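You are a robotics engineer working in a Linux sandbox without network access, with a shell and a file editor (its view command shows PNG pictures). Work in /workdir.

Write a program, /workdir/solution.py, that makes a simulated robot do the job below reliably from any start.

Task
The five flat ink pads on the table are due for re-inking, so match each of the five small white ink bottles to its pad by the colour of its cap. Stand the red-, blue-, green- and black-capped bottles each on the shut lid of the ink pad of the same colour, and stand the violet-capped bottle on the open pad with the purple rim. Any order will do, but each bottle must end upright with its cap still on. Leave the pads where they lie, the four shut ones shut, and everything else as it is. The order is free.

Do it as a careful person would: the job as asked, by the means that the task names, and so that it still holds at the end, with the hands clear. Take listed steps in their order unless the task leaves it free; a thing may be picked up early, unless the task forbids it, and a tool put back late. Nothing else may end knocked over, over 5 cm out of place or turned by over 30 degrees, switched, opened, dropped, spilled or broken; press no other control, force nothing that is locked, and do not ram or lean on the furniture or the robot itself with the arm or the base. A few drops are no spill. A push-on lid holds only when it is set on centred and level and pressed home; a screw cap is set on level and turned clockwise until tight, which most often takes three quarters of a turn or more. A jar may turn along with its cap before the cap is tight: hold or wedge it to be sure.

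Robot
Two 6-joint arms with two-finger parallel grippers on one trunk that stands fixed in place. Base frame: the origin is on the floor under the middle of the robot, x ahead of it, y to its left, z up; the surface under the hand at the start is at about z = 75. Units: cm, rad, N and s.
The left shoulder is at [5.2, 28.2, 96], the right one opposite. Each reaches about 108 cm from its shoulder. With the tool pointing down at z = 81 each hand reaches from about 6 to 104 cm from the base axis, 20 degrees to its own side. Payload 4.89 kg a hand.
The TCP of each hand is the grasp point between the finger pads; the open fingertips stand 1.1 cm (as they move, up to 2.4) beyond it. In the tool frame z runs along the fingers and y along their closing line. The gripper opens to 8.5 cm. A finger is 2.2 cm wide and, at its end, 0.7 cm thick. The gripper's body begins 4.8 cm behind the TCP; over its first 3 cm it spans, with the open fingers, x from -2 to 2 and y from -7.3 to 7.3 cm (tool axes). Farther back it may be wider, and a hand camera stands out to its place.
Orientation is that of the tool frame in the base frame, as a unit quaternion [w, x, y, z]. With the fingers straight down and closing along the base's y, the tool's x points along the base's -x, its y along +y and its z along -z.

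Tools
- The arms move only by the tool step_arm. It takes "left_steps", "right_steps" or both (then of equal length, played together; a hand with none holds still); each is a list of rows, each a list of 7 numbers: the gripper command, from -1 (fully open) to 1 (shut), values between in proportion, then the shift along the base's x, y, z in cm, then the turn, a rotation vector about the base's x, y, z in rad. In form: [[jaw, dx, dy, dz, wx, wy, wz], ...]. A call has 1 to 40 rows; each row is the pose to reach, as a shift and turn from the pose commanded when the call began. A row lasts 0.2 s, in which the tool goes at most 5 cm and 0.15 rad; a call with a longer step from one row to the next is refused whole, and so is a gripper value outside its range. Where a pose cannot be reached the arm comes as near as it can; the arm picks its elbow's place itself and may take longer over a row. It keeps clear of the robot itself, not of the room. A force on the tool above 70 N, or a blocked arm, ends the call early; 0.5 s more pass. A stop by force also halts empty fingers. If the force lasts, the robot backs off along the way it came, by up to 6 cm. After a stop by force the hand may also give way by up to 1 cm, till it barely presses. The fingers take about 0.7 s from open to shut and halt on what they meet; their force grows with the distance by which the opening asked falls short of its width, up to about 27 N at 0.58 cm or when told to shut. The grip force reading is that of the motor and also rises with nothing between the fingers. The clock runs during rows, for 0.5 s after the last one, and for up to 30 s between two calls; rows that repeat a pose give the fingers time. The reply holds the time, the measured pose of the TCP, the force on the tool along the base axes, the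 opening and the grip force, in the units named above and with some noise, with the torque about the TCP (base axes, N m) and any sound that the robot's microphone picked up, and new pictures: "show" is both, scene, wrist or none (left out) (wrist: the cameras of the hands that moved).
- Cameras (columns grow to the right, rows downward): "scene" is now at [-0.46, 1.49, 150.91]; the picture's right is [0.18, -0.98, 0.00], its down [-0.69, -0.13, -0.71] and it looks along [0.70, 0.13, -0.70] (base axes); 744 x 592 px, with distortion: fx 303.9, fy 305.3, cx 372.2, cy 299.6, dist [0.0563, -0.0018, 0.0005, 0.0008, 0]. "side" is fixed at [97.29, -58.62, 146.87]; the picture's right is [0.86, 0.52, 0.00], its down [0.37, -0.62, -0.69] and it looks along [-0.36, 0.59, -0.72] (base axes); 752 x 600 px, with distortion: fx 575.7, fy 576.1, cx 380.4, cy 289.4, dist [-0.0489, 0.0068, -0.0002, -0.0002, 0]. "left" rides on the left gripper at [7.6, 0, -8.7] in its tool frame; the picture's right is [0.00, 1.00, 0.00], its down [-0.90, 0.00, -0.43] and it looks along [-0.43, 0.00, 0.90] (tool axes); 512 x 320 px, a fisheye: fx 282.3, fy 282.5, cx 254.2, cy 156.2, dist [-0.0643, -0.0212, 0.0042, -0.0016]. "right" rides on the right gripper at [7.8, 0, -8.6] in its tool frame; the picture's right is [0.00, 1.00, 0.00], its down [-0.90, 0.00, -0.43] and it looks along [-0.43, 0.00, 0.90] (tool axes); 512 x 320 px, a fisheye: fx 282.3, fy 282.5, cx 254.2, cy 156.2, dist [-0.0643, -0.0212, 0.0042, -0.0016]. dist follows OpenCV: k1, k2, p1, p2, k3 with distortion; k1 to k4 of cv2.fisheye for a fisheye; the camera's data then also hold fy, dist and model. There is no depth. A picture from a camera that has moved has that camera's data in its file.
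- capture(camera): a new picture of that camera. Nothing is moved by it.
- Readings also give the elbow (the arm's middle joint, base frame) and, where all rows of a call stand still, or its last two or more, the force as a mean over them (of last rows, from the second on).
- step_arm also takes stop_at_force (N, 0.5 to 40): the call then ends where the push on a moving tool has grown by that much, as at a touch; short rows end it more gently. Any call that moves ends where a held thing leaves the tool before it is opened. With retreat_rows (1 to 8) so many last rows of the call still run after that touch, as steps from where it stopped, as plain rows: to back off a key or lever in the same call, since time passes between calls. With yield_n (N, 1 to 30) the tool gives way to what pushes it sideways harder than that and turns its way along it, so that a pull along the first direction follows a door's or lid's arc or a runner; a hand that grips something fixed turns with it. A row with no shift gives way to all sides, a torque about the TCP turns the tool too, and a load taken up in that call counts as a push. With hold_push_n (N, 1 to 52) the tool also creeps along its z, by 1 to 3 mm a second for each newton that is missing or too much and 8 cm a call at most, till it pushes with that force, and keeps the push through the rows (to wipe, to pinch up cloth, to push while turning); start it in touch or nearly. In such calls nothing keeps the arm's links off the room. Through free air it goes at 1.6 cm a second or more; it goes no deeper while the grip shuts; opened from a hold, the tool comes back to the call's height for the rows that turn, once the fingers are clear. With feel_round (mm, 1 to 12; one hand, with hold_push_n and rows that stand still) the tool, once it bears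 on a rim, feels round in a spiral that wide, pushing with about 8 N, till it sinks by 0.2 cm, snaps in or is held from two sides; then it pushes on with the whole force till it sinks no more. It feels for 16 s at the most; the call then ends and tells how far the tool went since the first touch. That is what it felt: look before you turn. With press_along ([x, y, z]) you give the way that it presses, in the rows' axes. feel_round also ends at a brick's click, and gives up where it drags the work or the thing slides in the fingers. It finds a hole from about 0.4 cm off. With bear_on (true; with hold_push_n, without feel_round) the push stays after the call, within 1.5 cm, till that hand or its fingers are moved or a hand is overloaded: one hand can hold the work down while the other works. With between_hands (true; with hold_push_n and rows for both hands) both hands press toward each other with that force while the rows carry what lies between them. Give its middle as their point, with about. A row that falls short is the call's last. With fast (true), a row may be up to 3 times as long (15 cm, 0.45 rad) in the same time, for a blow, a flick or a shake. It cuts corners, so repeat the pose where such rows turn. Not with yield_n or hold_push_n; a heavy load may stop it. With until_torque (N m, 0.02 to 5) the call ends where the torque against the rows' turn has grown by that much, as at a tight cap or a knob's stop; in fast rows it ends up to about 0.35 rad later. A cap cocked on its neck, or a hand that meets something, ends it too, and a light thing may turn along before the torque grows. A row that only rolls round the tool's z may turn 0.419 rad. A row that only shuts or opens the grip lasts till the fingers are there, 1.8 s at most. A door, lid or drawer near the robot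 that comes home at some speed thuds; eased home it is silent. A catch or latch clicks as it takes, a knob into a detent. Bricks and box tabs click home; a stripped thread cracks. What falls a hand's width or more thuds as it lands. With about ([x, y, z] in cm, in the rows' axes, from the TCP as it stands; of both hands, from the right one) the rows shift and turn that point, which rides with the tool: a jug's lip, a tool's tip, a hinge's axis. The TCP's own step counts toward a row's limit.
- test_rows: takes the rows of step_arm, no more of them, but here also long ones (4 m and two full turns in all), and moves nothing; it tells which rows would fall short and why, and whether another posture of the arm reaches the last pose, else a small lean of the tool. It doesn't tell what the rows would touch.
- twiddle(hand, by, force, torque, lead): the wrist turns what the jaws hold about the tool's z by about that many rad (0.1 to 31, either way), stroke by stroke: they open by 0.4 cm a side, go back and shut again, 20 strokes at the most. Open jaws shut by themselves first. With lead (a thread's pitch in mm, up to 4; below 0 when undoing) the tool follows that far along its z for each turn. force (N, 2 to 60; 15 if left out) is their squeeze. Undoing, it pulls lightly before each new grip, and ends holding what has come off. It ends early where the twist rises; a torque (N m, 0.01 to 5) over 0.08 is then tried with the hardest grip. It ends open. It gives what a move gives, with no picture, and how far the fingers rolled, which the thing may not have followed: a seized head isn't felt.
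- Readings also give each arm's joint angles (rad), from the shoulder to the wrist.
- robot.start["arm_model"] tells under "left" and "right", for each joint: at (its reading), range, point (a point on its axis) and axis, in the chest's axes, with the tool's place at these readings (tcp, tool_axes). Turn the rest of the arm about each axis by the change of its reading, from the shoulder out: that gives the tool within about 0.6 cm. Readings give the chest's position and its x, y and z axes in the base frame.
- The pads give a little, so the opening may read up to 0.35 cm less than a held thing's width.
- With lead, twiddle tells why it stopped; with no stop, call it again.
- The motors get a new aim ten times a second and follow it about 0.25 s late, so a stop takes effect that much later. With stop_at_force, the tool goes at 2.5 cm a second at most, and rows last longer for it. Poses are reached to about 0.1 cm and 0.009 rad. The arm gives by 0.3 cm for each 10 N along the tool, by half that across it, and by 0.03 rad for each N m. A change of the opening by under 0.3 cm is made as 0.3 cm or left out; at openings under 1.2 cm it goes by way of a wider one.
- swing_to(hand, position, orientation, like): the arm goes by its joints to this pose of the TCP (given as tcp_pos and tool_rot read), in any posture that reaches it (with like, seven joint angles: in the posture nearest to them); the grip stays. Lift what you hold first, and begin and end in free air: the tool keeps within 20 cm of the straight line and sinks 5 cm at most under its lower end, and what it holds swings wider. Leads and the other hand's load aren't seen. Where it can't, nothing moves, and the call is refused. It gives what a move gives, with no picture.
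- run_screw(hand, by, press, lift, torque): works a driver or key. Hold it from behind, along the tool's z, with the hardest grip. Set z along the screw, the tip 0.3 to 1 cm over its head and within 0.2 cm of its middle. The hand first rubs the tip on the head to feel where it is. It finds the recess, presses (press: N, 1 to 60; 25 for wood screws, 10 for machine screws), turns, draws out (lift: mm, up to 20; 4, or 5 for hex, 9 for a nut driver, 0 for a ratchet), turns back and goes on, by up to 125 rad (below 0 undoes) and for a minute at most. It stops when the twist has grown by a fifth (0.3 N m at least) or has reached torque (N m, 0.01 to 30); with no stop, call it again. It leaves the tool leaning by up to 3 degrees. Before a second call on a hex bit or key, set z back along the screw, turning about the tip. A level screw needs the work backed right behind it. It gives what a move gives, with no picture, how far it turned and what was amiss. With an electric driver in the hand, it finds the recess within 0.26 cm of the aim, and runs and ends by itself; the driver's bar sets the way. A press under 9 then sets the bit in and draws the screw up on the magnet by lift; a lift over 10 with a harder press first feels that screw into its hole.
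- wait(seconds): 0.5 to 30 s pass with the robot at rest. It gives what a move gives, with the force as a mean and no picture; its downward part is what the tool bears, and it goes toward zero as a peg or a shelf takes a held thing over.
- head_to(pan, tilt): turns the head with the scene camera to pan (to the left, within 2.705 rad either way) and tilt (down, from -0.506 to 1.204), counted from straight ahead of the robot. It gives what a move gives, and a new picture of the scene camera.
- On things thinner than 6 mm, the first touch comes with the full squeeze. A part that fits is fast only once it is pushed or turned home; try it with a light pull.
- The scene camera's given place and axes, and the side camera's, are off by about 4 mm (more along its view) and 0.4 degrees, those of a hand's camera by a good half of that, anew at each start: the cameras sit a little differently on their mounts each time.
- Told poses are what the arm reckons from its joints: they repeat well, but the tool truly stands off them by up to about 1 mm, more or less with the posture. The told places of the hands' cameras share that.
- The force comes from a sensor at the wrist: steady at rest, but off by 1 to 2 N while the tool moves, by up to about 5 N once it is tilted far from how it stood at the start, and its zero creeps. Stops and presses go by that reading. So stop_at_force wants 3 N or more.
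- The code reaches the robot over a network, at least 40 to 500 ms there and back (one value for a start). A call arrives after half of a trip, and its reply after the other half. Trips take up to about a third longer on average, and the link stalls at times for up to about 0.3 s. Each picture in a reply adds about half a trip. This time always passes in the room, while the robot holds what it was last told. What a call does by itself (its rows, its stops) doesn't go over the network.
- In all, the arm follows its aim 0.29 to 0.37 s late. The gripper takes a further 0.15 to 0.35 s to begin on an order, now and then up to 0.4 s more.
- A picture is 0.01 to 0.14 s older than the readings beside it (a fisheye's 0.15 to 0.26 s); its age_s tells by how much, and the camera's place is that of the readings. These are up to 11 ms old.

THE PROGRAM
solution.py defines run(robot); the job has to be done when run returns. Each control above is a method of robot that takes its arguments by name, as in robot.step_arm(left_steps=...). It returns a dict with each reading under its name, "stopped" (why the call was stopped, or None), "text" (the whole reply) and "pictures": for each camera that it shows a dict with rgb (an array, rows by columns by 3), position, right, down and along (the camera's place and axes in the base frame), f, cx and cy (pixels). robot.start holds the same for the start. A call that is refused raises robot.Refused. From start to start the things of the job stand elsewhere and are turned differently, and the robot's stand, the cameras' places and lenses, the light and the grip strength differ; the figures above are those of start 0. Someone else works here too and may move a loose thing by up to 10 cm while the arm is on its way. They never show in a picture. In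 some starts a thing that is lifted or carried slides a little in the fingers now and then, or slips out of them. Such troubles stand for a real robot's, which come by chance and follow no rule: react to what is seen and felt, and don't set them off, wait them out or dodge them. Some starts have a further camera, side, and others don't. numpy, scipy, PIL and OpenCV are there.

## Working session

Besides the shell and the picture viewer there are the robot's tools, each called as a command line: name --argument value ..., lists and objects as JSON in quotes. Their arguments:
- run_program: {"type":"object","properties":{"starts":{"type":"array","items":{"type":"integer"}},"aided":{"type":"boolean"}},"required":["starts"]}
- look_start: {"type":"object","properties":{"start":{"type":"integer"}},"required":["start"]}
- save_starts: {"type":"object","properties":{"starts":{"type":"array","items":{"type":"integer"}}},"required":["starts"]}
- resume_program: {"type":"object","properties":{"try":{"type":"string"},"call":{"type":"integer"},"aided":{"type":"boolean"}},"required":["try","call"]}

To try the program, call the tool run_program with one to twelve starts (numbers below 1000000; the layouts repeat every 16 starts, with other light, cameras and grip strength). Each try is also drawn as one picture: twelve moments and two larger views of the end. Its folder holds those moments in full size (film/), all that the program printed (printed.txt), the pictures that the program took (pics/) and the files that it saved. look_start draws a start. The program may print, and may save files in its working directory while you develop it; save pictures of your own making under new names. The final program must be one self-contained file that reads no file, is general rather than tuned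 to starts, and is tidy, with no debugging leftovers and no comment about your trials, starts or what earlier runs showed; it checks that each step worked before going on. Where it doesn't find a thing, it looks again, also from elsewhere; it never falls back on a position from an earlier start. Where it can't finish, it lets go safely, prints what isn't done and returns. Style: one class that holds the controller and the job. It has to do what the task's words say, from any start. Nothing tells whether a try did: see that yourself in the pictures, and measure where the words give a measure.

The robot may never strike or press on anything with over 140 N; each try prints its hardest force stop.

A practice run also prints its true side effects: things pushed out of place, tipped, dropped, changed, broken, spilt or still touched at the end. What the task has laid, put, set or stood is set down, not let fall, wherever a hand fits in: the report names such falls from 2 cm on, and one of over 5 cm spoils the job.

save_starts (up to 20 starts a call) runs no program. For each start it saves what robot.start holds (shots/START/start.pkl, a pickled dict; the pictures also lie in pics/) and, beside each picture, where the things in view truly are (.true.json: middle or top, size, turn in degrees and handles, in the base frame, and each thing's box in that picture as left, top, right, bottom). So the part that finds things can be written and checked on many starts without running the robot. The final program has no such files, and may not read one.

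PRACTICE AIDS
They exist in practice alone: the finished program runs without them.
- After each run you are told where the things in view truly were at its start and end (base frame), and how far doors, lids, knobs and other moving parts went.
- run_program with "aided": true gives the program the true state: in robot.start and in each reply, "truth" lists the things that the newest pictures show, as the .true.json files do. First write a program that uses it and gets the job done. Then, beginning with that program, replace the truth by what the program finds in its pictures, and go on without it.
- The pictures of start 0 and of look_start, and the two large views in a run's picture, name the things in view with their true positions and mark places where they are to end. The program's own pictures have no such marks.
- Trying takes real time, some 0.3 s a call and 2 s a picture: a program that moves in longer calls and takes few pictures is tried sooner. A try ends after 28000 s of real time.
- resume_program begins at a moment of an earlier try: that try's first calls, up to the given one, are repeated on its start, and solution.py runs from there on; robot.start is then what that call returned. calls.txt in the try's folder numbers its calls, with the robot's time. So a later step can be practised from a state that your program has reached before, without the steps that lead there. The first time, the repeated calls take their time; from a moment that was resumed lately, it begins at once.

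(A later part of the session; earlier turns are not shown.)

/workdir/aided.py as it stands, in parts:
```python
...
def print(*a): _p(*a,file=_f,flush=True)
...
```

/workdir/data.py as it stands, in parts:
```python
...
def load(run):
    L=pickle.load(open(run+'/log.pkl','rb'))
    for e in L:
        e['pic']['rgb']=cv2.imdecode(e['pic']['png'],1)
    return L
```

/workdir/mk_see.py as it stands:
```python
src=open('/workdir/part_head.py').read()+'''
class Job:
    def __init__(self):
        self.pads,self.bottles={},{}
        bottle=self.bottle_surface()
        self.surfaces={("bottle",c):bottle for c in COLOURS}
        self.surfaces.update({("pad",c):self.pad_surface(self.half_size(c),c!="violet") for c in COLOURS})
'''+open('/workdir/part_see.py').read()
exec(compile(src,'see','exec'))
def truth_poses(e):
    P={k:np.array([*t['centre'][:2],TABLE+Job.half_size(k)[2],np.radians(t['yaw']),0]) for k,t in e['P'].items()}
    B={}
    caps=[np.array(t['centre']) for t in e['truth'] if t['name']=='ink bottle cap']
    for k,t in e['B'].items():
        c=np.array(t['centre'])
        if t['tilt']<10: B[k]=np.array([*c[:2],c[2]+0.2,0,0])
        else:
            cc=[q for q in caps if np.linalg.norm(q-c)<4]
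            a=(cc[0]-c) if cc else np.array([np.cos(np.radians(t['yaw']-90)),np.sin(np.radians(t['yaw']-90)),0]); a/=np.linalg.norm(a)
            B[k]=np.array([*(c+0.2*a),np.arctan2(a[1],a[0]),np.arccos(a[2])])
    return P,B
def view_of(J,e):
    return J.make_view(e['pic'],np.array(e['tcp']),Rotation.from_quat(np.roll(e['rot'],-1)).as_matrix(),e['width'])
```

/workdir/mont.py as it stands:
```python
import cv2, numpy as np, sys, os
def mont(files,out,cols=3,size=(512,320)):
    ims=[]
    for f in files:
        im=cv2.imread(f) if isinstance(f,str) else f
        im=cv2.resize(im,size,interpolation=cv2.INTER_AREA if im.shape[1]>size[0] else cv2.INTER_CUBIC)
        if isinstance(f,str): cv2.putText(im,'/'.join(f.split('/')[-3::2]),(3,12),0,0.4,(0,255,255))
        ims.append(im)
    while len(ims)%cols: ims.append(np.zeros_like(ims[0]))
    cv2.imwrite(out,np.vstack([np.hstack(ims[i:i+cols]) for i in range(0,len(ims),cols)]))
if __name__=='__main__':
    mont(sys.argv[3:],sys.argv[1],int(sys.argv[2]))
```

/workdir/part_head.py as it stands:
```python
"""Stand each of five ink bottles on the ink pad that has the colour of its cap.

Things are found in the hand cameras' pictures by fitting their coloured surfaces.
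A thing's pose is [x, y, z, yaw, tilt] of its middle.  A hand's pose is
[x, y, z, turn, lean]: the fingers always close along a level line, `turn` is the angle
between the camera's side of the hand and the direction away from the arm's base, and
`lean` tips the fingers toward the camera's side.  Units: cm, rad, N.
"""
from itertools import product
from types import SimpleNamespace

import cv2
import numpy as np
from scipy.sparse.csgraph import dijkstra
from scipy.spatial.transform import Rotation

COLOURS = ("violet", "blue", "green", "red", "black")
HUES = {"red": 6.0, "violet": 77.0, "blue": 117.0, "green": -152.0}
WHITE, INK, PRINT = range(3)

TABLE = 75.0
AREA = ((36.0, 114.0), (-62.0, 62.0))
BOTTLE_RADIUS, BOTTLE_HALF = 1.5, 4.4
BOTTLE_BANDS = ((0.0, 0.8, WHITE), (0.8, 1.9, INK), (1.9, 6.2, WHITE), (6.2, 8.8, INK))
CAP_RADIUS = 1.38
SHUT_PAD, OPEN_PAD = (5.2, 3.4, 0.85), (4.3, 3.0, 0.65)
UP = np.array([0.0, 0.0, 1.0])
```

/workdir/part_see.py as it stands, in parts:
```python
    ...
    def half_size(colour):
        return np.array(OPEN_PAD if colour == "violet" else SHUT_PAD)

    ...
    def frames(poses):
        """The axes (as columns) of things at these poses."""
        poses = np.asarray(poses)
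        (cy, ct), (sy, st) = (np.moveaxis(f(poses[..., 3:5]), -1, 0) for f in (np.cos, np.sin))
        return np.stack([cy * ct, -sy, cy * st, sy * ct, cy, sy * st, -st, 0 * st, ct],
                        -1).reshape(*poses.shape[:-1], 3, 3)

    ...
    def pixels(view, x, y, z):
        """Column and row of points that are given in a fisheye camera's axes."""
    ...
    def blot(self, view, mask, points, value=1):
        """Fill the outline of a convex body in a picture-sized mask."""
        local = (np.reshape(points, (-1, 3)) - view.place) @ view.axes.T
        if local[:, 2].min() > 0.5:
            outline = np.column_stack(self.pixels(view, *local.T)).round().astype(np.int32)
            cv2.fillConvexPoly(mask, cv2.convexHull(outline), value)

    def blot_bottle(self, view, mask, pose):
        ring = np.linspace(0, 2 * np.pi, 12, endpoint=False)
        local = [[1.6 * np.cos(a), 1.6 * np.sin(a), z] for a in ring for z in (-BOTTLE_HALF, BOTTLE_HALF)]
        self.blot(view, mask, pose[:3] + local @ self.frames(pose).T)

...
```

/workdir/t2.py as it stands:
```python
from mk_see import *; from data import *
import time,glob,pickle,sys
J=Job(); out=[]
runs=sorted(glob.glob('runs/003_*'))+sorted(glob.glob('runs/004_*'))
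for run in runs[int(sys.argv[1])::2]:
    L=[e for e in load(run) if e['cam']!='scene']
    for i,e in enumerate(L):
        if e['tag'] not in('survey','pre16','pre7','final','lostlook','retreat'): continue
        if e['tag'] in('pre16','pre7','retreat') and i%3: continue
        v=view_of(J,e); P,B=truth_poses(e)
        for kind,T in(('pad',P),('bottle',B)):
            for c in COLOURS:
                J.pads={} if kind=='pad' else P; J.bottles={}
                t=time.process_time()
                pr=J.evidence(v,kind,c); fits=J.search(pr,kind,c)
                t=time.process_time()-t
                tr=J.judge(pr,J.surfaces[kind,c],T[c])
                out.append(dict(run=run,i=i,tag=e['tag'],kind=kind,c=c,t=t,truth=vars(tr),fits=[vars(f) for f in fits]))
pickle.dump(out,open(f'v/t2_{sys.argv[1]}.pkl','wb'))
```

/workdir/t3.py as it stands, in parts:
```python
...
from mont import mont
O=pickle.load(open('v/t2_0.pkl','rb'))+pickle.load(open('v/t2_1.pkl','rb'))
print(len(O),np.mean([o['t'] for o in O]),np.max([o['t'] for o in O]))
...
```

View /workdir/v/a.png

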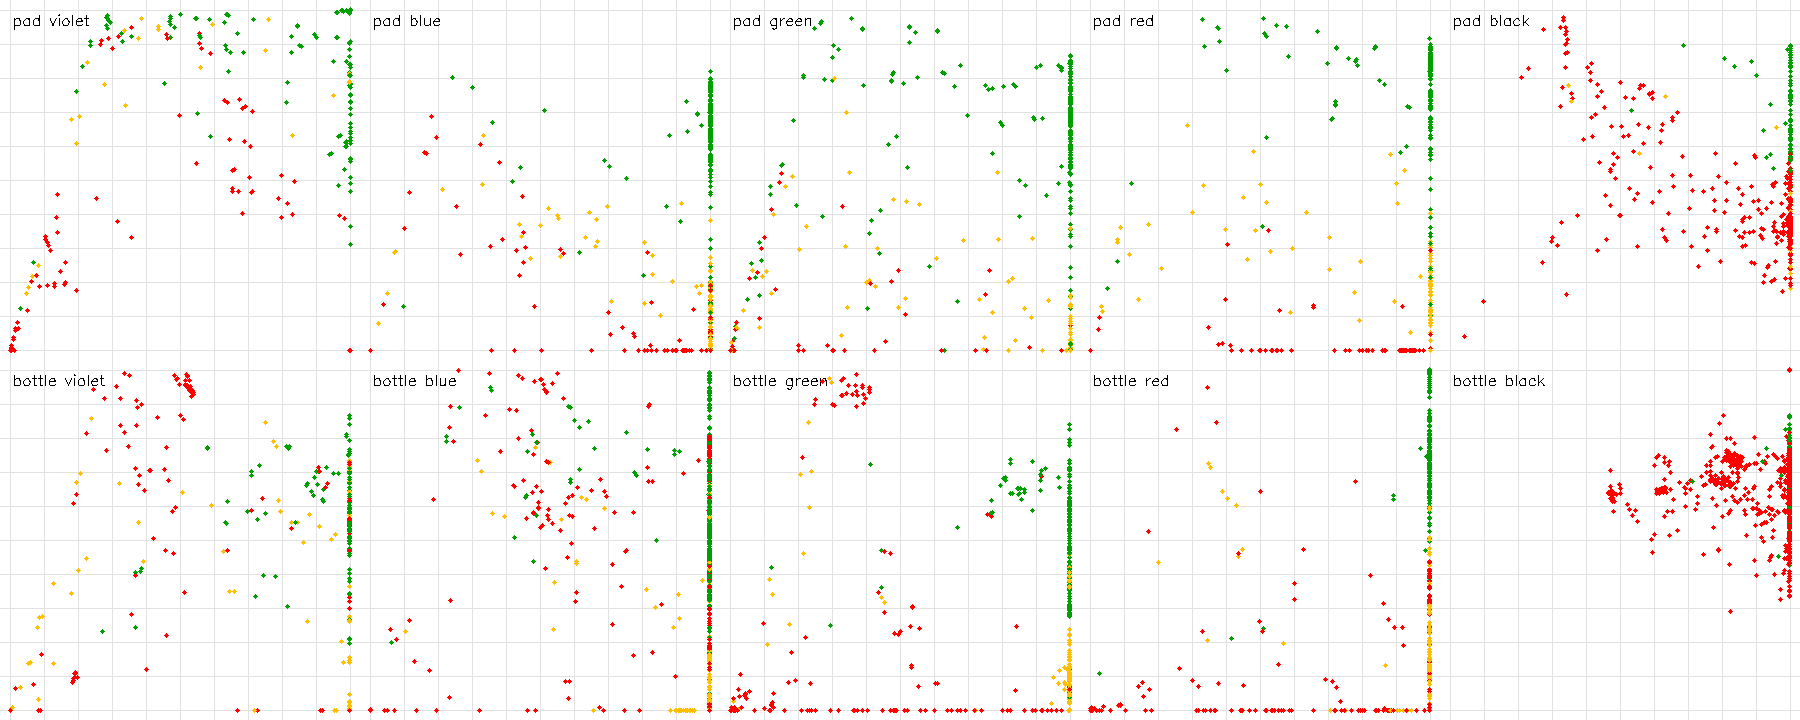

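```bash
cd /workdir && cat > t4.py <<'E'
from mk_see import *; from data import *; from mont import mont
import sys,functools
O=pickle.load(open('v/t2_0.pkl','rb'))+pickle.load(open('v/t2_1.pkl','rb'))
J=Job()
@functools.lru_cache(3)
def LL(run): return [e for e in load(run) if e['cam']!='scene']
def crop(o,f,kind,c,txt):
    e=LL(o['run'])[o['i']]; v=view_of(J,e); im=e['pic']['rgb'][...,::-1].copy()
    im=np.clip(im*1.4,0,255).astype(np.uint8)
    pose=f['pose']; m=np.zeros(im.shape[:2],np.uint8)
    if kind=='bottle': J.blot_bottle(v,m,pose)
    else:
        h=J.half_size(c); J.blot(v,m,pose[:3]+np.array(list(product(*zip(-h,h))))@J.frames(pose).T)
    cs,_=cv2.findContours(m,cv2.RETR_LIST,cv2.CHAIN_APPROX_NONE); cv2.drawContours(im,cs,-1,(0,255,255),1)
    u,w=J.pixels(v,*((pose[:3]-v.place)@v.axes.T)); r=int(max(40,9*283/f['range']))
    im=cv2.getRectSubPix(im,(2*r,2*r),(float(u),float(w))); im=cv2.resize(im,(180,180))
    cv2.putText(im,txt,(2,12),0,0.4,(0,255,0)); cv2.putText(im,'%d,%d %s'%(pose[0],pose[1],'L' if pose[4] else ''),(2,175),0,0.4,(0,255,0)); return im
def isgood(o,f): return np.linalg.norm(f['pose'][:2]-o['truth']['pose'][:2])<2 and abs(f['pose'][4]-o['truth']['pose'][4])<0.3
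if __name__=='__main__':
  key=sys.argv[1]; ims=[]
  for kind,c in (('pad','black'),('bottle','black'),('bottle','blue'),('bottle','violet')):
    F=[(o,f) for o in O if o['kind']==kind and o['c']==c for f in o['fits'] if f['seen']>0.8]
    bad=sorted([x for x in F if not isgood(*x)],key=lambda x:-x[1][key])[:20:2]
    good=sorted([x for x in F if isgood(*x)],key=lambda x:x[1][key])[:10]
    for S in(bad,good): ims+=[crop(o,f,kind,c,'%.2f %.2f %s'%(f[key],f['worst'],o['tag'])) for o,f in S]
  mont(ims,'v/a.png',10,(180,180))
E
python t4.py fit
```

```text
(no output)
```

View /workdir/v/a.png

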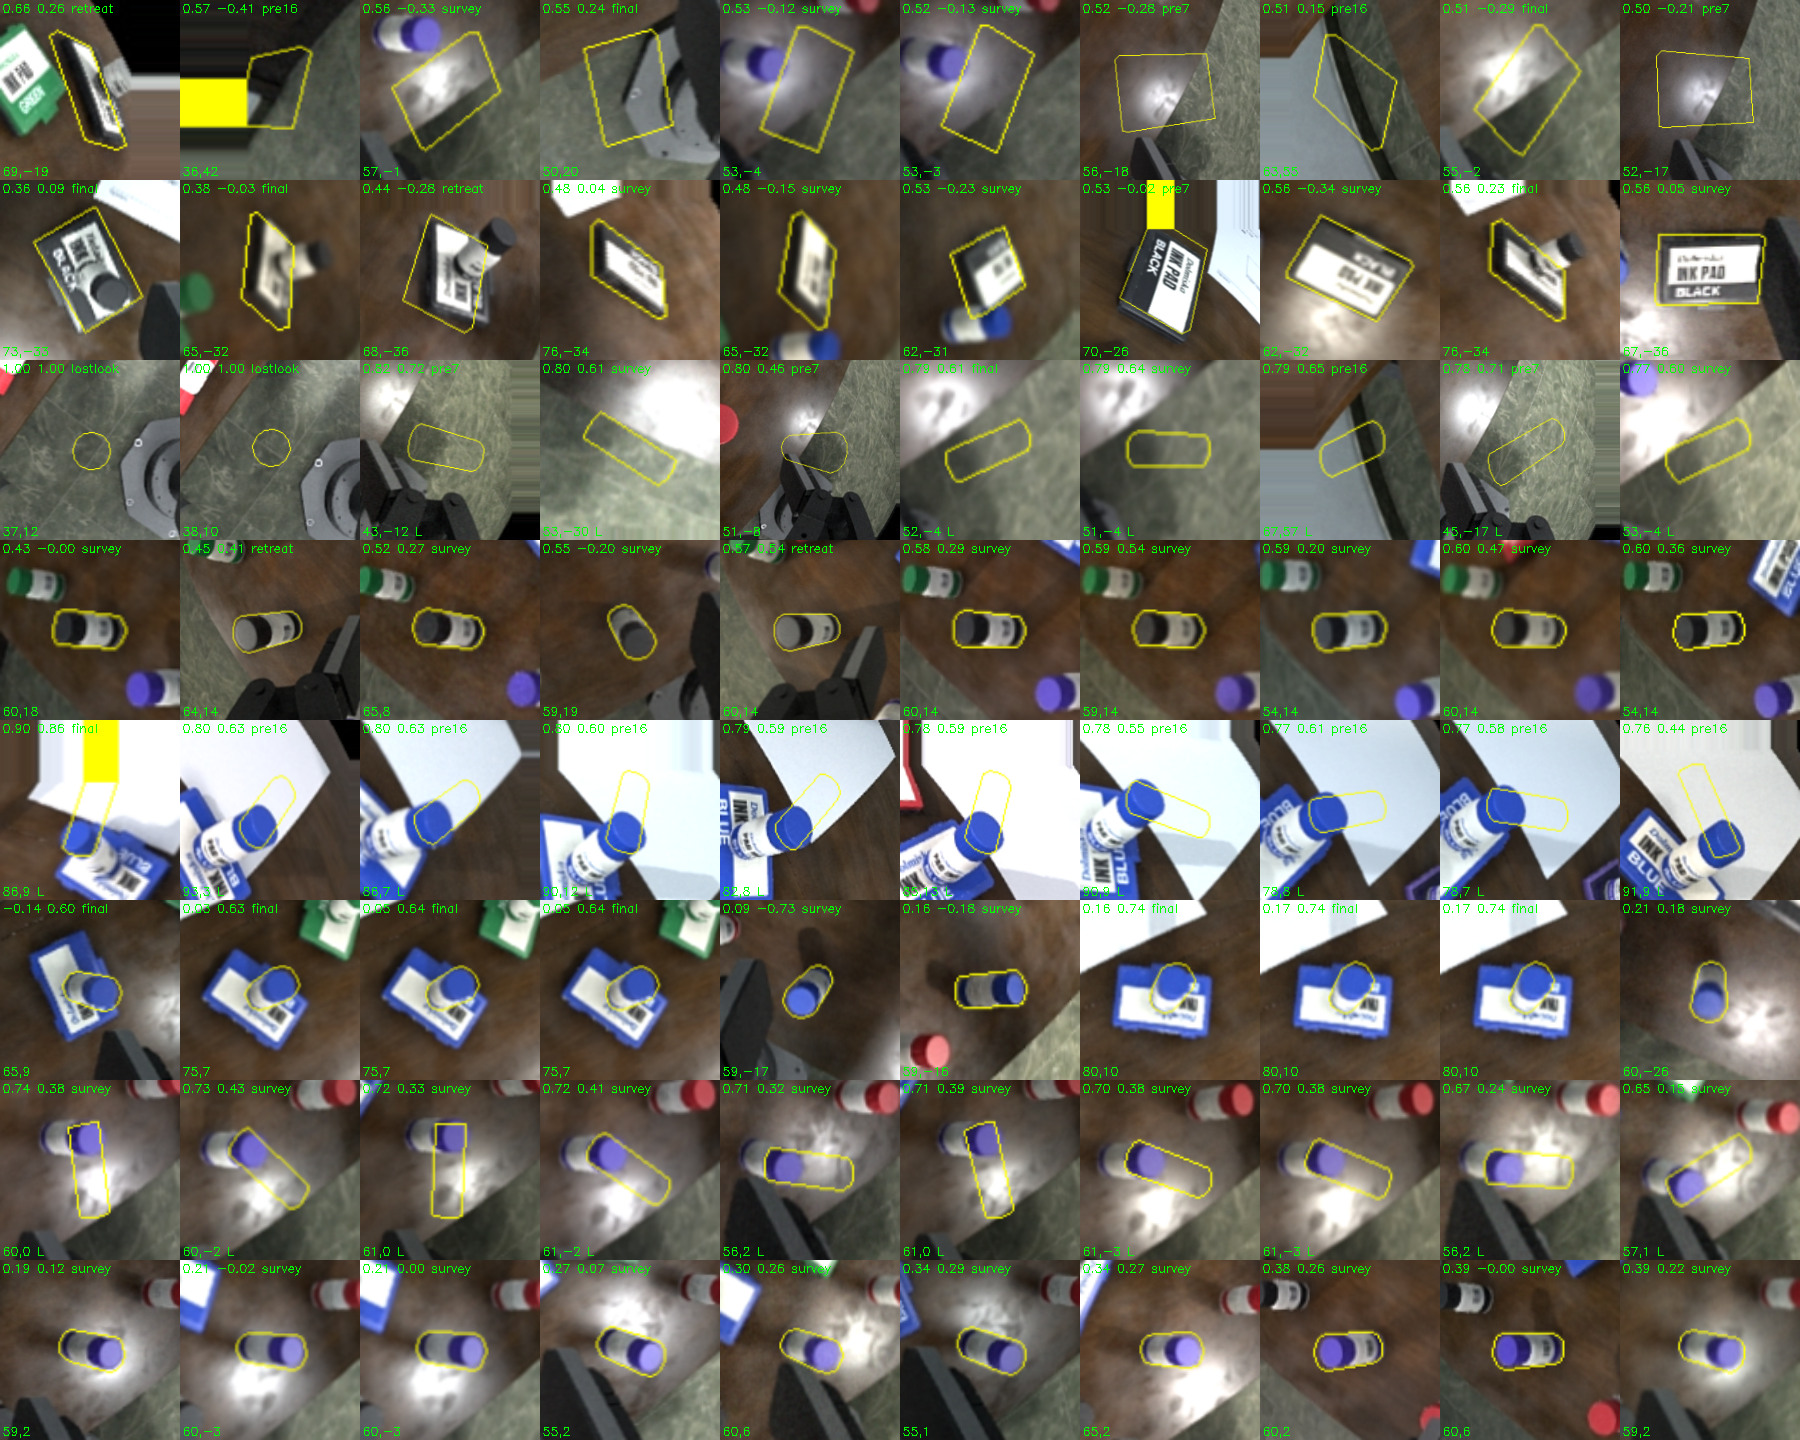

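```bash
cd /workdir && cp part_see.py part_see_v1.py && cat > part_see.py <<'E'
    # ------------------------------------------------------------------ shapes

    @staticmethod
    def shape(patches, lines):
        """Surface patches and pieces of edges, each in an order that mixes the parts.

        A patch is (place, normal, area, paint).  A line is (start, end, normal, normal): the
        normals of the two faces that meet there, or one and zero for a border of paint that
        has the paler side on its left.
        """
        pieces = []
        for start, end, one, other in np.array(lines):
            count = max(1, round(np.linalg.norm(end - start) / 0.8))
            step = (end - start) / count
            pieces += [[start + (k + 0.5) * step, step, one, other] for k in range(count)]
        mix = np.random.default_rng(0).permutation
        patches, pieces = mix(np.array(patches, np.float32)), mix(np.array(pieces, np.float32))
        return SimpleNamespace(points=patches[:, :3], normals=patches[:, 3:6], area=patches[:, 6],
                               paint=patches[:, 7].astype(int), edges=pieces)

    @staticmethod
    def ring_lines(corners, z):
        """The sides of a level polygon, each as (start, end, outward normal)."""
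        points = np.column_stack([corners, np.full(len(corners), z)])
        return [(a, b, np.cross(b - a, UP) / np.linalg.norm(b - a))
                for a, b in zip(points, np.roll(points, -1, axis=0))]

    @classmethod
    def prism_lines(cls, corners, half):
        top, bottom = cls.ring_lines(corners, half), cls.ring_lines(corners, -half)
        return ([(*side, UP) for side in top] + [(*side, -UP) for side in bottom]
                + [(bottom[k][0], top[k][0], top[k][2], top[k - 1][2]) for k in range(len(top))])

    @staticmethod
    def rectangle(left, right, low, high):
        return np.array([(left, low), (right, low), (right, high), (left, high)])

    @staticmethod
    def circle(count):
        angles = 2 * np.pi * np.arange(count) / count
        return np.column_stack([np.cos(angles), np.sin(angles)])

    @classmethod
    def bottle_shape(cls):
        corners = BOTTLE_RADIUS * cls.circle(12)
        patches, lines = [], cls.prism_lines(corners, BOTTLE_HALF)
        for low, high, paint in BOTTLE_BANDS:
            radius = CAP_RADIUS if high == BOTTLE_HALF else BOTTLE_RADIUS
            rings = round((high - low) / 0.4)
            step = (high - low) / rings
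            for ring, (x, y) in product(range(rings), cls.circle(20)):
                patches.append([radius * x, radius * y, low + (ring + 0.5) * step, x, y, 0,
                                step * 2 * np.pi * radius / 20, paint])
            for a, b, out in cls.ring_lines(corners, low) if low > -BOTTLE_HALF else ():
                lines.append((a, b, out, 0 * UP) if paint == WHITE else (b, a, out, 0 * UP))
        for (end, radius, paint), k in product(((1, CAP_RADIUS, INK), (-1, BOTTLE_RADIUS, WHITE)), range(60)):
            r, angle = radius * np.sqrt((k + 0.5) / 60), 2.39996 * k
            patches.append([r * np.cos(angle), r * np.sin(angle), end * BOTTLE_HALF, 0, 0, end,
                            np.pi * radius ** 2 / 60, paint])
        return cls.shape(patches, lines)

    @classmethod
    def pad_shape(cls, half, labelled):
        lines = cls.prism_lines(cls.rectangle(-half[0], half[0], -half[1], half[1]), half[2])
        if labelled:
            lines += [(a, b, UP, 0 * UP) for a, b, _ in cls.ring_lines(cls.rectangle(*LABEL), half[2])]
        patches, step = [], 0.4
        for x, y in product(*(np.arange(step / 2 - h, h, step) for h in half[:2])):
            white = labelled and LABEL[0] < x < LABEL[1] and LABEL[2] < y < LABEL[3]
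            lettered = labelled and -3.8 < x < 1.1 and -2.4 < y < 2.2
            if not lettered:
                patches.append([x, y, half[2], 0, 0, 1, step ** 2, WHITE if white else INK])
        return cls.shape(patches, lines)

    @staticmethod
    def half_size(colour):
        return np.array(OPEN_PAD if colour == "violet" else SHUT_PAD)

    @staticmethod
    def frames(poses):
        """The axes (as columns) of things at these poses."""
        poses = np.asarray(poses)
        (cy, ct), (sy, st) = (np.moveaxis(f(poses[..., 3:5]), -1, 0) for f in (np.cos, np.sin))
        return np.stack([cy * ct, -sy, cy * st, sy * ct, cy, sy * st, -st, 0 * st, ct],
                        -1).reshape(*poses.shape[:-1], 3, 3)

    def pad_distance(self, colour, xy):
        """How far these places lie outside a pad's outline (below zero: inside)."""
        pad = self.pads[colour]
        over = np.abs((xy - pad[:2]) @ self.frames(pad)[:2, :2]) - self.half_size(colour)[:2]
        return np.linalg.norm(np.maximum(over, 0), axis=-1) + np.minimum(over.max(-1), 0)

    def ground(self, xy):
        """The height of what a bottle would rest on at these places."""
        height = np.full(np.shape(xy)[:-1], TABLE)
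        for colour in self.pads:
            top = TABLE + 2 * self.half_size(colour)[2]
            height = np.where(self.pad_distance(colour, xy) < 0, top, height)
        return height

    # ------------------------------------------------------------------ pictures

    @staticmethod
    def ramp(value, zero, one):
        return np.clip((value - zero) / (one - zero), 0, 1)

    @staticmethod
    def project(view, local):
        """Column and row of points that are given in a fisheye camera's axes."""
        x, y, z = np.moveaxis(local, -1, 0)
        r = np.sqrt(x * x + y * y) + 1e-6
        angle = np.minimum(np.arctan2(r, z), 1.3)
        square = angle * angle
        k1, k2, k3, k4 = view.dist
        scale = angle * (1 + square * (k1 + square * (k2 + square * (k3 + square * k4)))) / r
        return view.cx + view.fx * x * scale, view.cy + view.fy * y * scale

    def pixel(self, view, local):
        """The same as indices into the flattened picture."""
        (u, v), (height, width) = self.project(view, local), view.hidden.shape
        return np.clip(v + 0.5, 0, height - 1).astype(int) * width + np.clip(u + 0.5, 0, width - 1).astype(int)

    def blot(self, view, mask, points):
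        """Fill the outline of a convex body in a picture-sized mask."""
        local = (points - view.place) @ view.axes.T
        if local[:, 2].min() > 0.5:
            outline = np.column_stack(self.project(view, local)).round().astype(np.int32)
            cv2.fillConvexPoly(mask, cv2.convexHull(outline), 1)

    def bottle_hull(self, pose, radius=1.7):
        local = [[*xy, z] for xy in radius * self.circle(12) for z in (-BOTTLE_HALF, BOTTLE_HALF + 0.2)]
        return pose[:3] + local @ self.frames(pose).T

    def make_view(self, picture, tcp, tool, opening):
        """A hand camera's picture, with maps from 0 to 1 of how much each pixel is of a paint."""
        rgb = cv2.GaussianBlur(picture["rgb"].astype(np.float32), (0, 0), 0.8)
        palest = rgb.min(2)
        white = np.median(rgb[palest >= np.percentile(palest, 98.5)], axis=0)
        rgb = rgb / (np.clip(white.mean(), 150, 215) * np.clip(white / white.mean(), 0.93, 1.07)) + 0.03
        redness, blueness = np.log(rgb[..., 0] / rgb[..., 1]), np.log(rgb[..., 2] / rgb[..., 1])
        light = np.log(rgb.mean(2))
        chroma, hue = np.hypot(redness, blueness), np.degrees(np.arctan2(blueness, redness))

        def hued(centre, width, pale, full):
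            off = np.abs((hue - centre + 180) % 360 - 180)
            return self.ramp(off, width + 6, width - 6) * self.ramp(chroma, pale, full)

        maps = {colour: hued(centre, 20, 0.25, 0.5) for colour, centre in HUES.items()}
        maps["felt"] = hued(72, 28, 0.1, 0.25)
        maps["black"] = (self.ramp(light, -0.5, -0.8) * self.ramp(redness - blueness, 0.34, 0.16)
                         * self.ramp(chroma, 0.35, 0.2))
        maps["white"] = self.ramp(light, -1.5, -1.1) * self.ramp(chroma, 0.42, 0.25)
        view = SimpleNamespace(
            place=np.array(picture["position"], np.float32),
            axes=np.array([picture[k] for k in ("right", "down", "along")], np.float32),
            fx=picture["f"], fy=picture["fy"], cx=picture["cx"], cy=picture["cy"],
            dist=[float(k) for k in picture["dist"]], maps=maps,
            tones=np.dstack([light, redness, blueness]).reshape(-1, 3),
            hidden=np.ones(light.shape, np.uint8))
        cv2.circle(view.hidden, (round(view.cx), round(view.cy)), round(0.95 * view.fx), 0, -1)
        view.hidden[[0, -1]] = view.hidden[:, [0, -1]] = 1
        for box in self.hand_boxes(opening):
            self.blot(view, view.hidden, tcp + box @ tool.T)
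        return view

    @staticmethod
    def fingertip(opening):
        """How far the fingertips stand beyond the TCP."""
        return 2.4 - 1.3 * (opening / 8.5) ** 2

    def hand_boxes(self, opening):
        """Corners of the fingers, their links and the palm, in the tool's axes."""
        tip, gap = self.fingertip(opening), opening / 2

        def slab(x, inner, outer, z):
            return list(product((-x, x), (inner, outer), (z,)))

        finger = slab(1.2, gap - 0.1, gap + 0.9, tip + 0.1) + slab(1.2, gap - 0.1, gap + 1.6, tip - 3.9)
        links = slab(2.0, gap - 0.2, gap + 3.0, tip - 3.6) + slab(2.0, 0.5, 7.3, -6.0)
        boxes = [np.array(box) * [1, side, 1] for box in (finger, links) for side in (1, -1)]
        return boxes + [np.array(slab(2.0, -4, 4, -5.0) + slab(2.0, -4, 4, -7.0))]

    def evidence(self, view, kind, colour):
        """What a picture has to say about one thing, less what other bottles hide."""
        hidden = view.hidden.copy()
        own = self.bottles.get(colour) if kind == "bottle" else None
        for other, pose in self.bottles.items():
            if own is None or np.linalg.norm(pose[:3] - view.place) < np.linalg.norm(own[:3] - view.place):
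                self.blot(view, hidden, self.bottle_hull(pose))
        ink = "felt" if (kind, colour) == ("pad", "violet") else colour
        return SimpleNamespace(view=view, shape=self.shapes[kind, colour], seen=1.0 - hidden.ravel(),
                               paints=np.stack([view.maps["white"].ravel(), view.maps[ink].ravel()]))

    def tally(self, proof, poses, count=None, reach=0.35):
        """How well a picture bears out each of these poses of a thing.

        For white paint, ink, paint borders and outline: the amount that faces the camera, the
        amount of it that is in view, and the amount that matches.  Edges are compared across
        `reach` to both sides, and `count` limits the number of samples.
        """
        view, shape = proof.view, proof.shape
        poses = np.asarray(poses, np.float32)
        frames = self.frames(poses)
        eyes = np.einsum("pi,pij->pj", view.place - poses[:, :3], frames)
        frames = view.axes @ frames

        def towards(points, normals):
            return eyes @ normals.T - (points * normals).sum(1)

        def turned(index, vectors):
            return np.einsum("nij,nj->ni", frames[index], vectors)

        facing = towards(shape.points[:count], shape.normals[:count])
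        pose, patch = np.nonzero(facing > 0)
        local = turned(pose, shape.points[patch] - eyes[pose])
        pixel, paint = self.pixel(view, local), shape.paint[patch]
        area = shape.area[patch] * facing[pose, patch] / np.linalg.norm(local, axis=1)
        samples = [(4 * pose + paint, area, proof.seen[pixel], proof.paints[paint, pixel])]

        points, steps, one, other = shape.edges[:count and 2 * count].transpose(1, 0, 2)
        facing = towards(points, one)
        pose, edge = np.nonzero((facing > 0) != (towards(points, other) > 0))
        local, border = turned(pose, points[edge] - eyes[pose]), ~other.any(1)[edge]
        distance = np.linalg.norm(local, axis=1)
        across = np.cross(turned(pose, steps[edge]), local)
        length = np.linalg.norm(across, axis=1) + 1e-6
        left, right = (self.pixel(view, local + across * (side / length)[:, None]) for side in (reach, -reach))
        contrast = view.tones[left] - view.tones[right]
        contrast = np.where(border, contrast[:, 0], np.linalg.norm(contrast, axis=1))
        length *= np.where(border, facing[pose, edge] / distance, 1) / distance
        samples.append((4 * pose + 3 - border, length, proof.seen[left] * proof.seen[right],
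                        self.ramp(contrast, 0.12, 0.4)))

        slot, weight, seen, match = map(np.concatenate, zip(*samples))
        return np.array([np.bincount(slot, w, 4 * len(poses)).reshape(-1, 4)
                         for w in (weight, weight * seen, weight * seen * match)])

    def score(self, proofs, poses, count=None, reach=0.35):
        """One figure for each pose; what isn't in view counts as a middling match."""
        whole, seen, match = sum(self.tally(proof, poses, count, reach) for proof in proofs)
        credit = match + 0.5 * (whole - seen)
        surface, edges = ((credit[:, k:k + 2].sum(1) + 1e-6) / (whole[:, k:k + 2].sum(1) + 1e-3) for k in (0, 2))
        return surface ** 0.6 * edges ** 0.4

    def judge(self, proof, pose):
        whole, seen, match = self.tally(proof, [pose])[:, 0]
        parts = (match + 1e-6) / (seen + 1e-6)
        surface, edges = (match[k:k + 2].sum() / (seen[k:k + 2].sum() + 1e-3) for k in (0, 2))
        return SimpleNamespace(pose=pose, seen=seen[:2].sum() / whole[:2].sum(), parts=parts, amounts=seen,
                               fit=surface ** 0.6 * edges ** 0.4, surface=surface, edges=edges,
                               worst=parts[seen > 0.6].min(initial=1.0),
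                               range=np.linalg.norm(pose[:3] - proof.view.place))

    def refine(self, proofs, pose, steps):
        """Climb to the best pose nearby; `steps` is zero for what stays as it is."""
        moves = np.array(list(product(*((0, -s, s) if s else (0,) for s in steps))))
        for scale, reach in ((1.0, 0.6), (0.5, 0.4), (0.25, 0.35), (0.12, 0.35)):
            for _ in range(5):
                best = self.score(proofs, pose + scale * moves, reach=reach).argmax()
                if best == 0:
                    break
                pose = pose + scale * moves[best]
        return pose

    def settle(self, proof, kind, pose):
        """Refine a pose in one picture, keeping the thing on what it rests on."""
        standing = kind == "bottle" and pose[4] == 0
        steps = [0.6, 0.6, 0, 0 if standing else 0.12, 0]
        pose = self.refine([proof], pose, steps)
        if standing and abs(self.ground(pose[:2]) + BOTTLE_HALF - pose[2]) > 0.1:
            pose = np.array([*pose[:2], self.ground(pose[:2]) + BOTTLE_HALF, 0, 0])
            pose = self.refine([proof], pose, steps)
        return self.judge(proof, pose)

    def search(self, proof, kind, colour):
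        """Fits of a thing at the most promising places of the whole picture."""
        view = proof.view
        grid = np.stack(np.meshgrid(*(np.arange(*span, 1.0) for span in AREA)), -1).reshape(-1, 2)
        cue = proof.paints[INK] * proof.seen
        if colour == "black":
            light = view.tones[:, 0].reshape(view.hidden.shape)
            cue = cue * (cv2.dilate(light, np.ones((9, 9), np.uint8)) - light > 0.6).ravel()
        cue = cv2.blur(cue.reshape(view.hidden.shape), (3, 3)) > 0.5
        gap = cv2.distanceTransform((~cue).astype(np.uint8), cv2.DIST_L2, 3).ravel()
        if kind == "pad":
            families = [(TABLE + self.half_size(colour)[2], 0, np.arange(16 if colour == "violet" else 32) * np.pi / 16)]
        else:
            floor = self.ground(grid)
            families = [(floor + BOTTLE_HALF, 0, [0]), (floor + BOTTLE_RADIUS, np.pi / 2, np.arange(20) * np.pi / 10)]
        fits = []
        for height, tilt, yaws in families:
            places = np.column_stack([grid, np.broadcast_to(height, len(grid))])
            local = (places - view.place) @ view.axes.T
            pixel, distance = self.pixel(view, local), np.linalg.norm(local, axis=1)
            near = (distance < 70) & (view.hidden.ravel()[pixel] == 0) & (gap[pixel] < 3.0 * view.fx / distance)
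            poses = np.vstack([np.column_stack([places[near], np.tile([yaw, tilt], (near.sum(), 1))]) for yaw in yaws])
            for count, keep in ((24, 3000), (100, 300), (None, 300)):
                if len(poses):
                    poses = poses[np.argsort(-self.score([proof], poses, count, 0.6))[:keep]]
            for _ in range(3):
                if len(poses):
                    fits.append(self.settle(proof, kind, poses[0]))
                    poses = poses[np.linalg.norm(poses[:, :2] - poses[0, :2], axis=1) > 3]
        return fits
E
python - <<'E'
import re
s=open('/workdir/part_head.py').read()
s=s.replace("WHITE, INK, PRINT = range(3)","WHITE, INK, BORDER, OUTLINE = range(4)")
s=s.replace("((0.0, 0.8, WHITE), (0.8, 1.9, INK), (1.9, 6.2, WHITE), (6.2, 8.8, INK))","((-4.4, -3.6, WHITE), (-3.6, -2.5, INK), (-2.5, 1.8, WHITE), (1.8, 4.4, INK))")
s=s.replace("UP = ","LABEL = (-4.45, 4.45, -1.0, 2.75)\nUP = ")
open('/workdir/part_head.py','w').write(s)
s=open('/workdir/mk_see.py').read()
s=s.replace("bottle_surface","bottle_shape").replace("pad_surface","pad_shape").replace("self.surfaces","self.shapes")
open('/workdir/mk_see.py','w').write(s)
s=open('/workdir/t2.py').read()
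s=s.replace("J.surfaces[kind,c],","")
open('/workdir/t2.py','w').write(s)
s=open('/workdir/t4.py').read()
s=s.replace("J.blot_bottle(v,m,pose)","J.blot(v,m,J.bottle_hull(pose))").replace("J.pixels(v,*((pose[:3]-v.place)@v.axes.T))","J.project(v,(pose[:3]-v.place)@v.axes.T)")
open('/workdir/t4.py','w').write(s)
E
export OMP_NUM_THREADS=1 OPENBLAS_NUM_THREADS=1; time (python t2.py 0 & python t2.py 1; wait); python t3.py
```

```text
1480 0.21263098645878376 0.9506647179999987
pad violet missed 0 of 69 err [0.55 1.26 1.99]
pad blue missed 0 of 119 err [0.37 0.8  1.98]
pad green missed 0 of 97 err [0.43 0.92 1.97]
pad red missed 0 of 59 err [0.34 0.78 1.97]
pad black missed 0 of 47 err [0.39 1.1  1.84]
bottle violet missed 0 of 71 err [0.37 0.77 1.91]
bottle blue missed 0 of 118 err [0.34 0.8  1.81]
bottle green missed 0 of 87 err [0.31 0.71 1.12]
bottle red missed 0 of 93 err [0.38 0.74 1.9 ]
bottle black missed 1 of 76 err [0.34 0.88 1.46]
real	2m44.508s
user	5m9.497s
sys	0m12.691s
```

View /workdir/v/a.png

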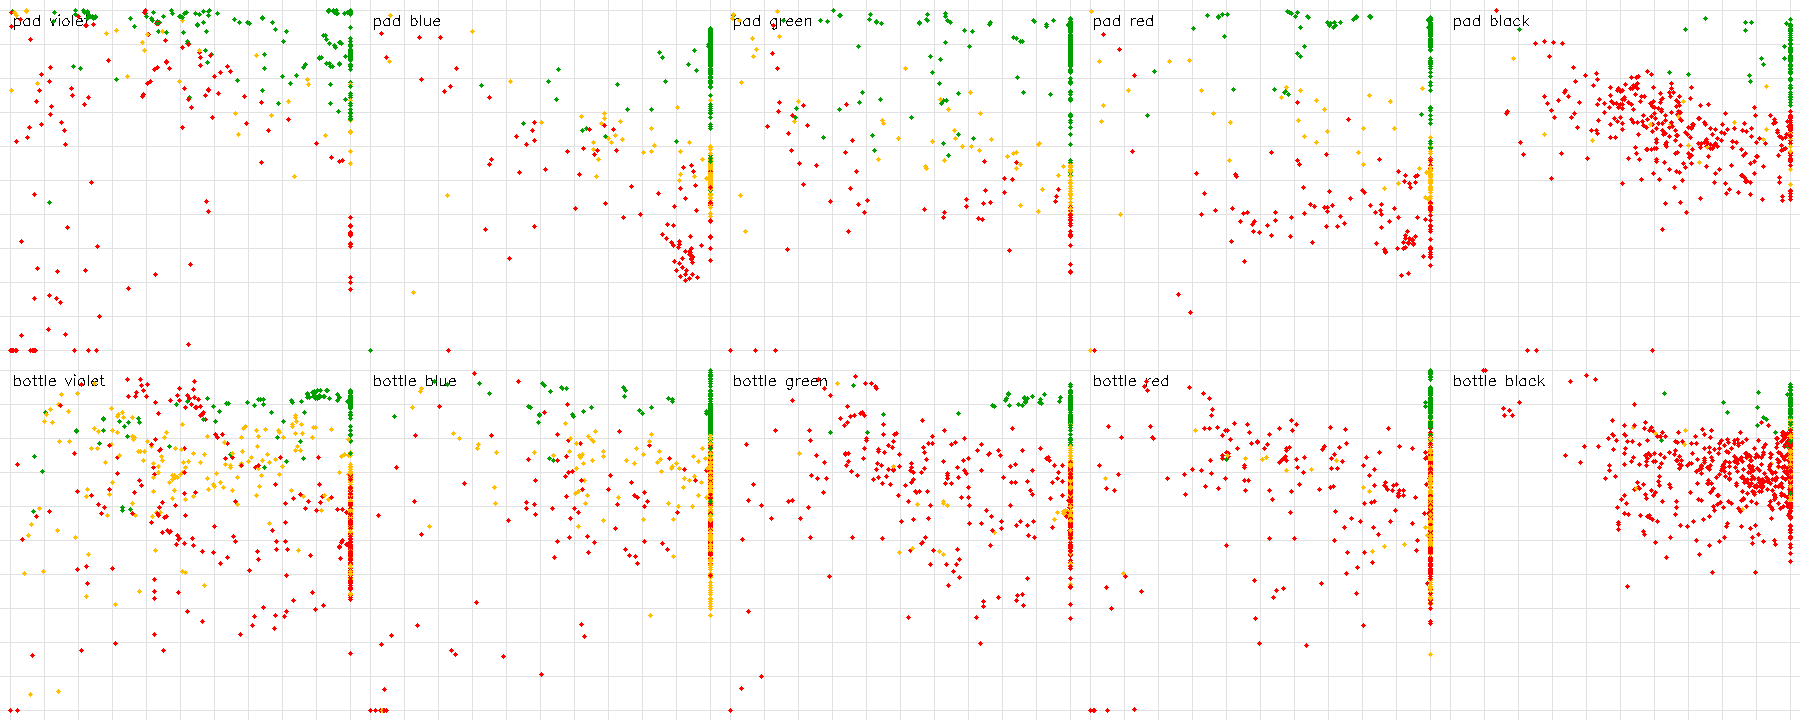

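```bash
cd /workdir && python t4.py fit; cat > t5.py <<'E'
import pickle,numpy as np
O=pickle.load(open('v/t2_0.pkl','rb'))+pickle.load(open('v/t2_1.pkl','rb'))
def isgood(o,f): return np.linalg.norm(f['pose'][:2]-o['truth']['pose'][:2])<2 and abs(f['pose'][4]-o['truth']['pose'][4])<0.3
for kind in('pad','bottle'):
  for c in ("violet","blue","green","red","black"):
    F=[(o,f) for o in O if o['kind']==kind and o['c']==c and o['tag'] in('survey','pre16','pre7','lostlook') for f in o['fits'] if f['seen']>0.85 and f['range']<55]
    G=np.array([[*f['parts'],f['fit'],f['worst']] for o,f in F if isgood(o,f)]); B=np.array([[*f['parts'],f['fit'],f['worst']] for o,f in F if not isgood(o,f)])
    print(kind,c,len(G),'true p5',np.percentile(G,5,0).round(2),'p50',np.percentile(G,50,0).round(2))
    for b in B[np.argsort(-B[:,4])[:3]]: print('      false',b.round(2))
E
python t5.py
```

```text
pad violet 68 true p5 [1.   0.82 1.   0.61 0.72 0.61] p50 [1.   1.   1.   0.99 1.   0.99]
      false [1.   0.83 1.   0.75 0.8  0.75]
      false [1.   0.81 1.   0.58 0.71 0.58]
      false [1.   0.71 1.   0.62 0.67 0.62]
pad blue 91 true p5 [0.67 0.72 0.47 0.8  0.71 0.45] p50 [1.   0.84 0.87 0.93 0.89 0.8 ]
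      false [0.84 0.52 0.67 0.53 0.61 0.52]
      false [0.83 0.52 0.28 0.66 0.58 0.28]
      false [0.97 0.47 0.53 0.43 0.56 0.43]
pad green 98 true p5 [0.91 0.7  0.72 0.89 0.76 0.63] p50 [1.   0.88 0.95 0.94 0.93 0.88]
      false [0.77 0.51 0.56 0.63 0.6  0.51]
      false [0.8  0.42 0.5  0.6  0.55 0.42]
      false [0.9  0.4  0.43 0.56 0.54 0.4 ]
pad red 40 true p5 [0.98 0.88 0.8  0.91 0.92 0.8 ] p50 [1.   0.97 0.93 0.93 0.96 0.92]
      false [0.88 0.61 0.55 0.61 0.65 0.55]
      false [0.67 0.35 0.61 0.64 0.53 0.35]
      false [0.72 0.34 0.39 0.62 0.49 0.34]
pad black 36 true p5 [1.   0.72 0.85 0.6  0.77 0.58] p50 [1.   0.89 1.   0.86 0.92 0.82]
      false [0.85 0.99 0.52 0.35 0.69 0.35]
      false [0.8  1.   0.37 0.46 0.69 0.37]
      false [0.74 1.   0.38 0.47 0.69 0.38]
bottle violet 59 true p5 [0.87 0.67 0.62 0.85 0.79 0.62] p50 [0.9  0.87 0.68 1.   0.9  0.68]
      false [0.85 0.75 0.42 0.91 0.81 0.42]
      false [0.94 0.64 0.3  0.94 0.8  0.3 ]
      false [0.94 0.63 0.59 0.79 0.76 0.59]
bottle blue 66 true p5 [0.89 0.76 0.59 0.8  0.83 0.59] p50 [0.99 0.84 0.71 1.   0.88 0.71]
      false [0.85 0.84 0.71 0.7  0.78 0.7 ]
      false [0.09 0.88 0.35 0.9  0.78 0.09]
      false [0.92 0.61 0.4  0.81 0.77 0.4 ]
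bottle green 34 true p5 [0.86 0.77 0.6  0.99 0.86 0.6 ] p50 [0.94 0.85 0.65 1.   0.91 0.65]
      false [1.   0.87 1.   0.84 0.86 0.84]
      false [0.   0.82 0.32 0.9  0.85 0.82]
      false [0.   0.86 0.18 0.75 0.77 0.75]
bottle red 62 true p5 [0.87 0.88 0.58 0.92 0.87 0.58] p50 [0.91 0.96 0.65 1.   0.94 0.65]
      false [1.   0.94 1.   0.83 0.9  0.83]
      false [0.16 0.97 0.24 0.81 0.89 0.81]
      false [1.   0.98 1.   0.76 0.89 0.76]
bottle black 30 true p5 [0.85 0.91 0.62 0.76 0.86 0.62] p50 [0.89 0.97 0.65 0.94 0.92 0.65]
      false [0.98 1.   0.11 0.81 0.84 0.11]
      false [0.98 1.   0.1  0.8  0.84 0.1 ]
      false [0.2  0.87 0.3  0.82 0.82 0.82]
```

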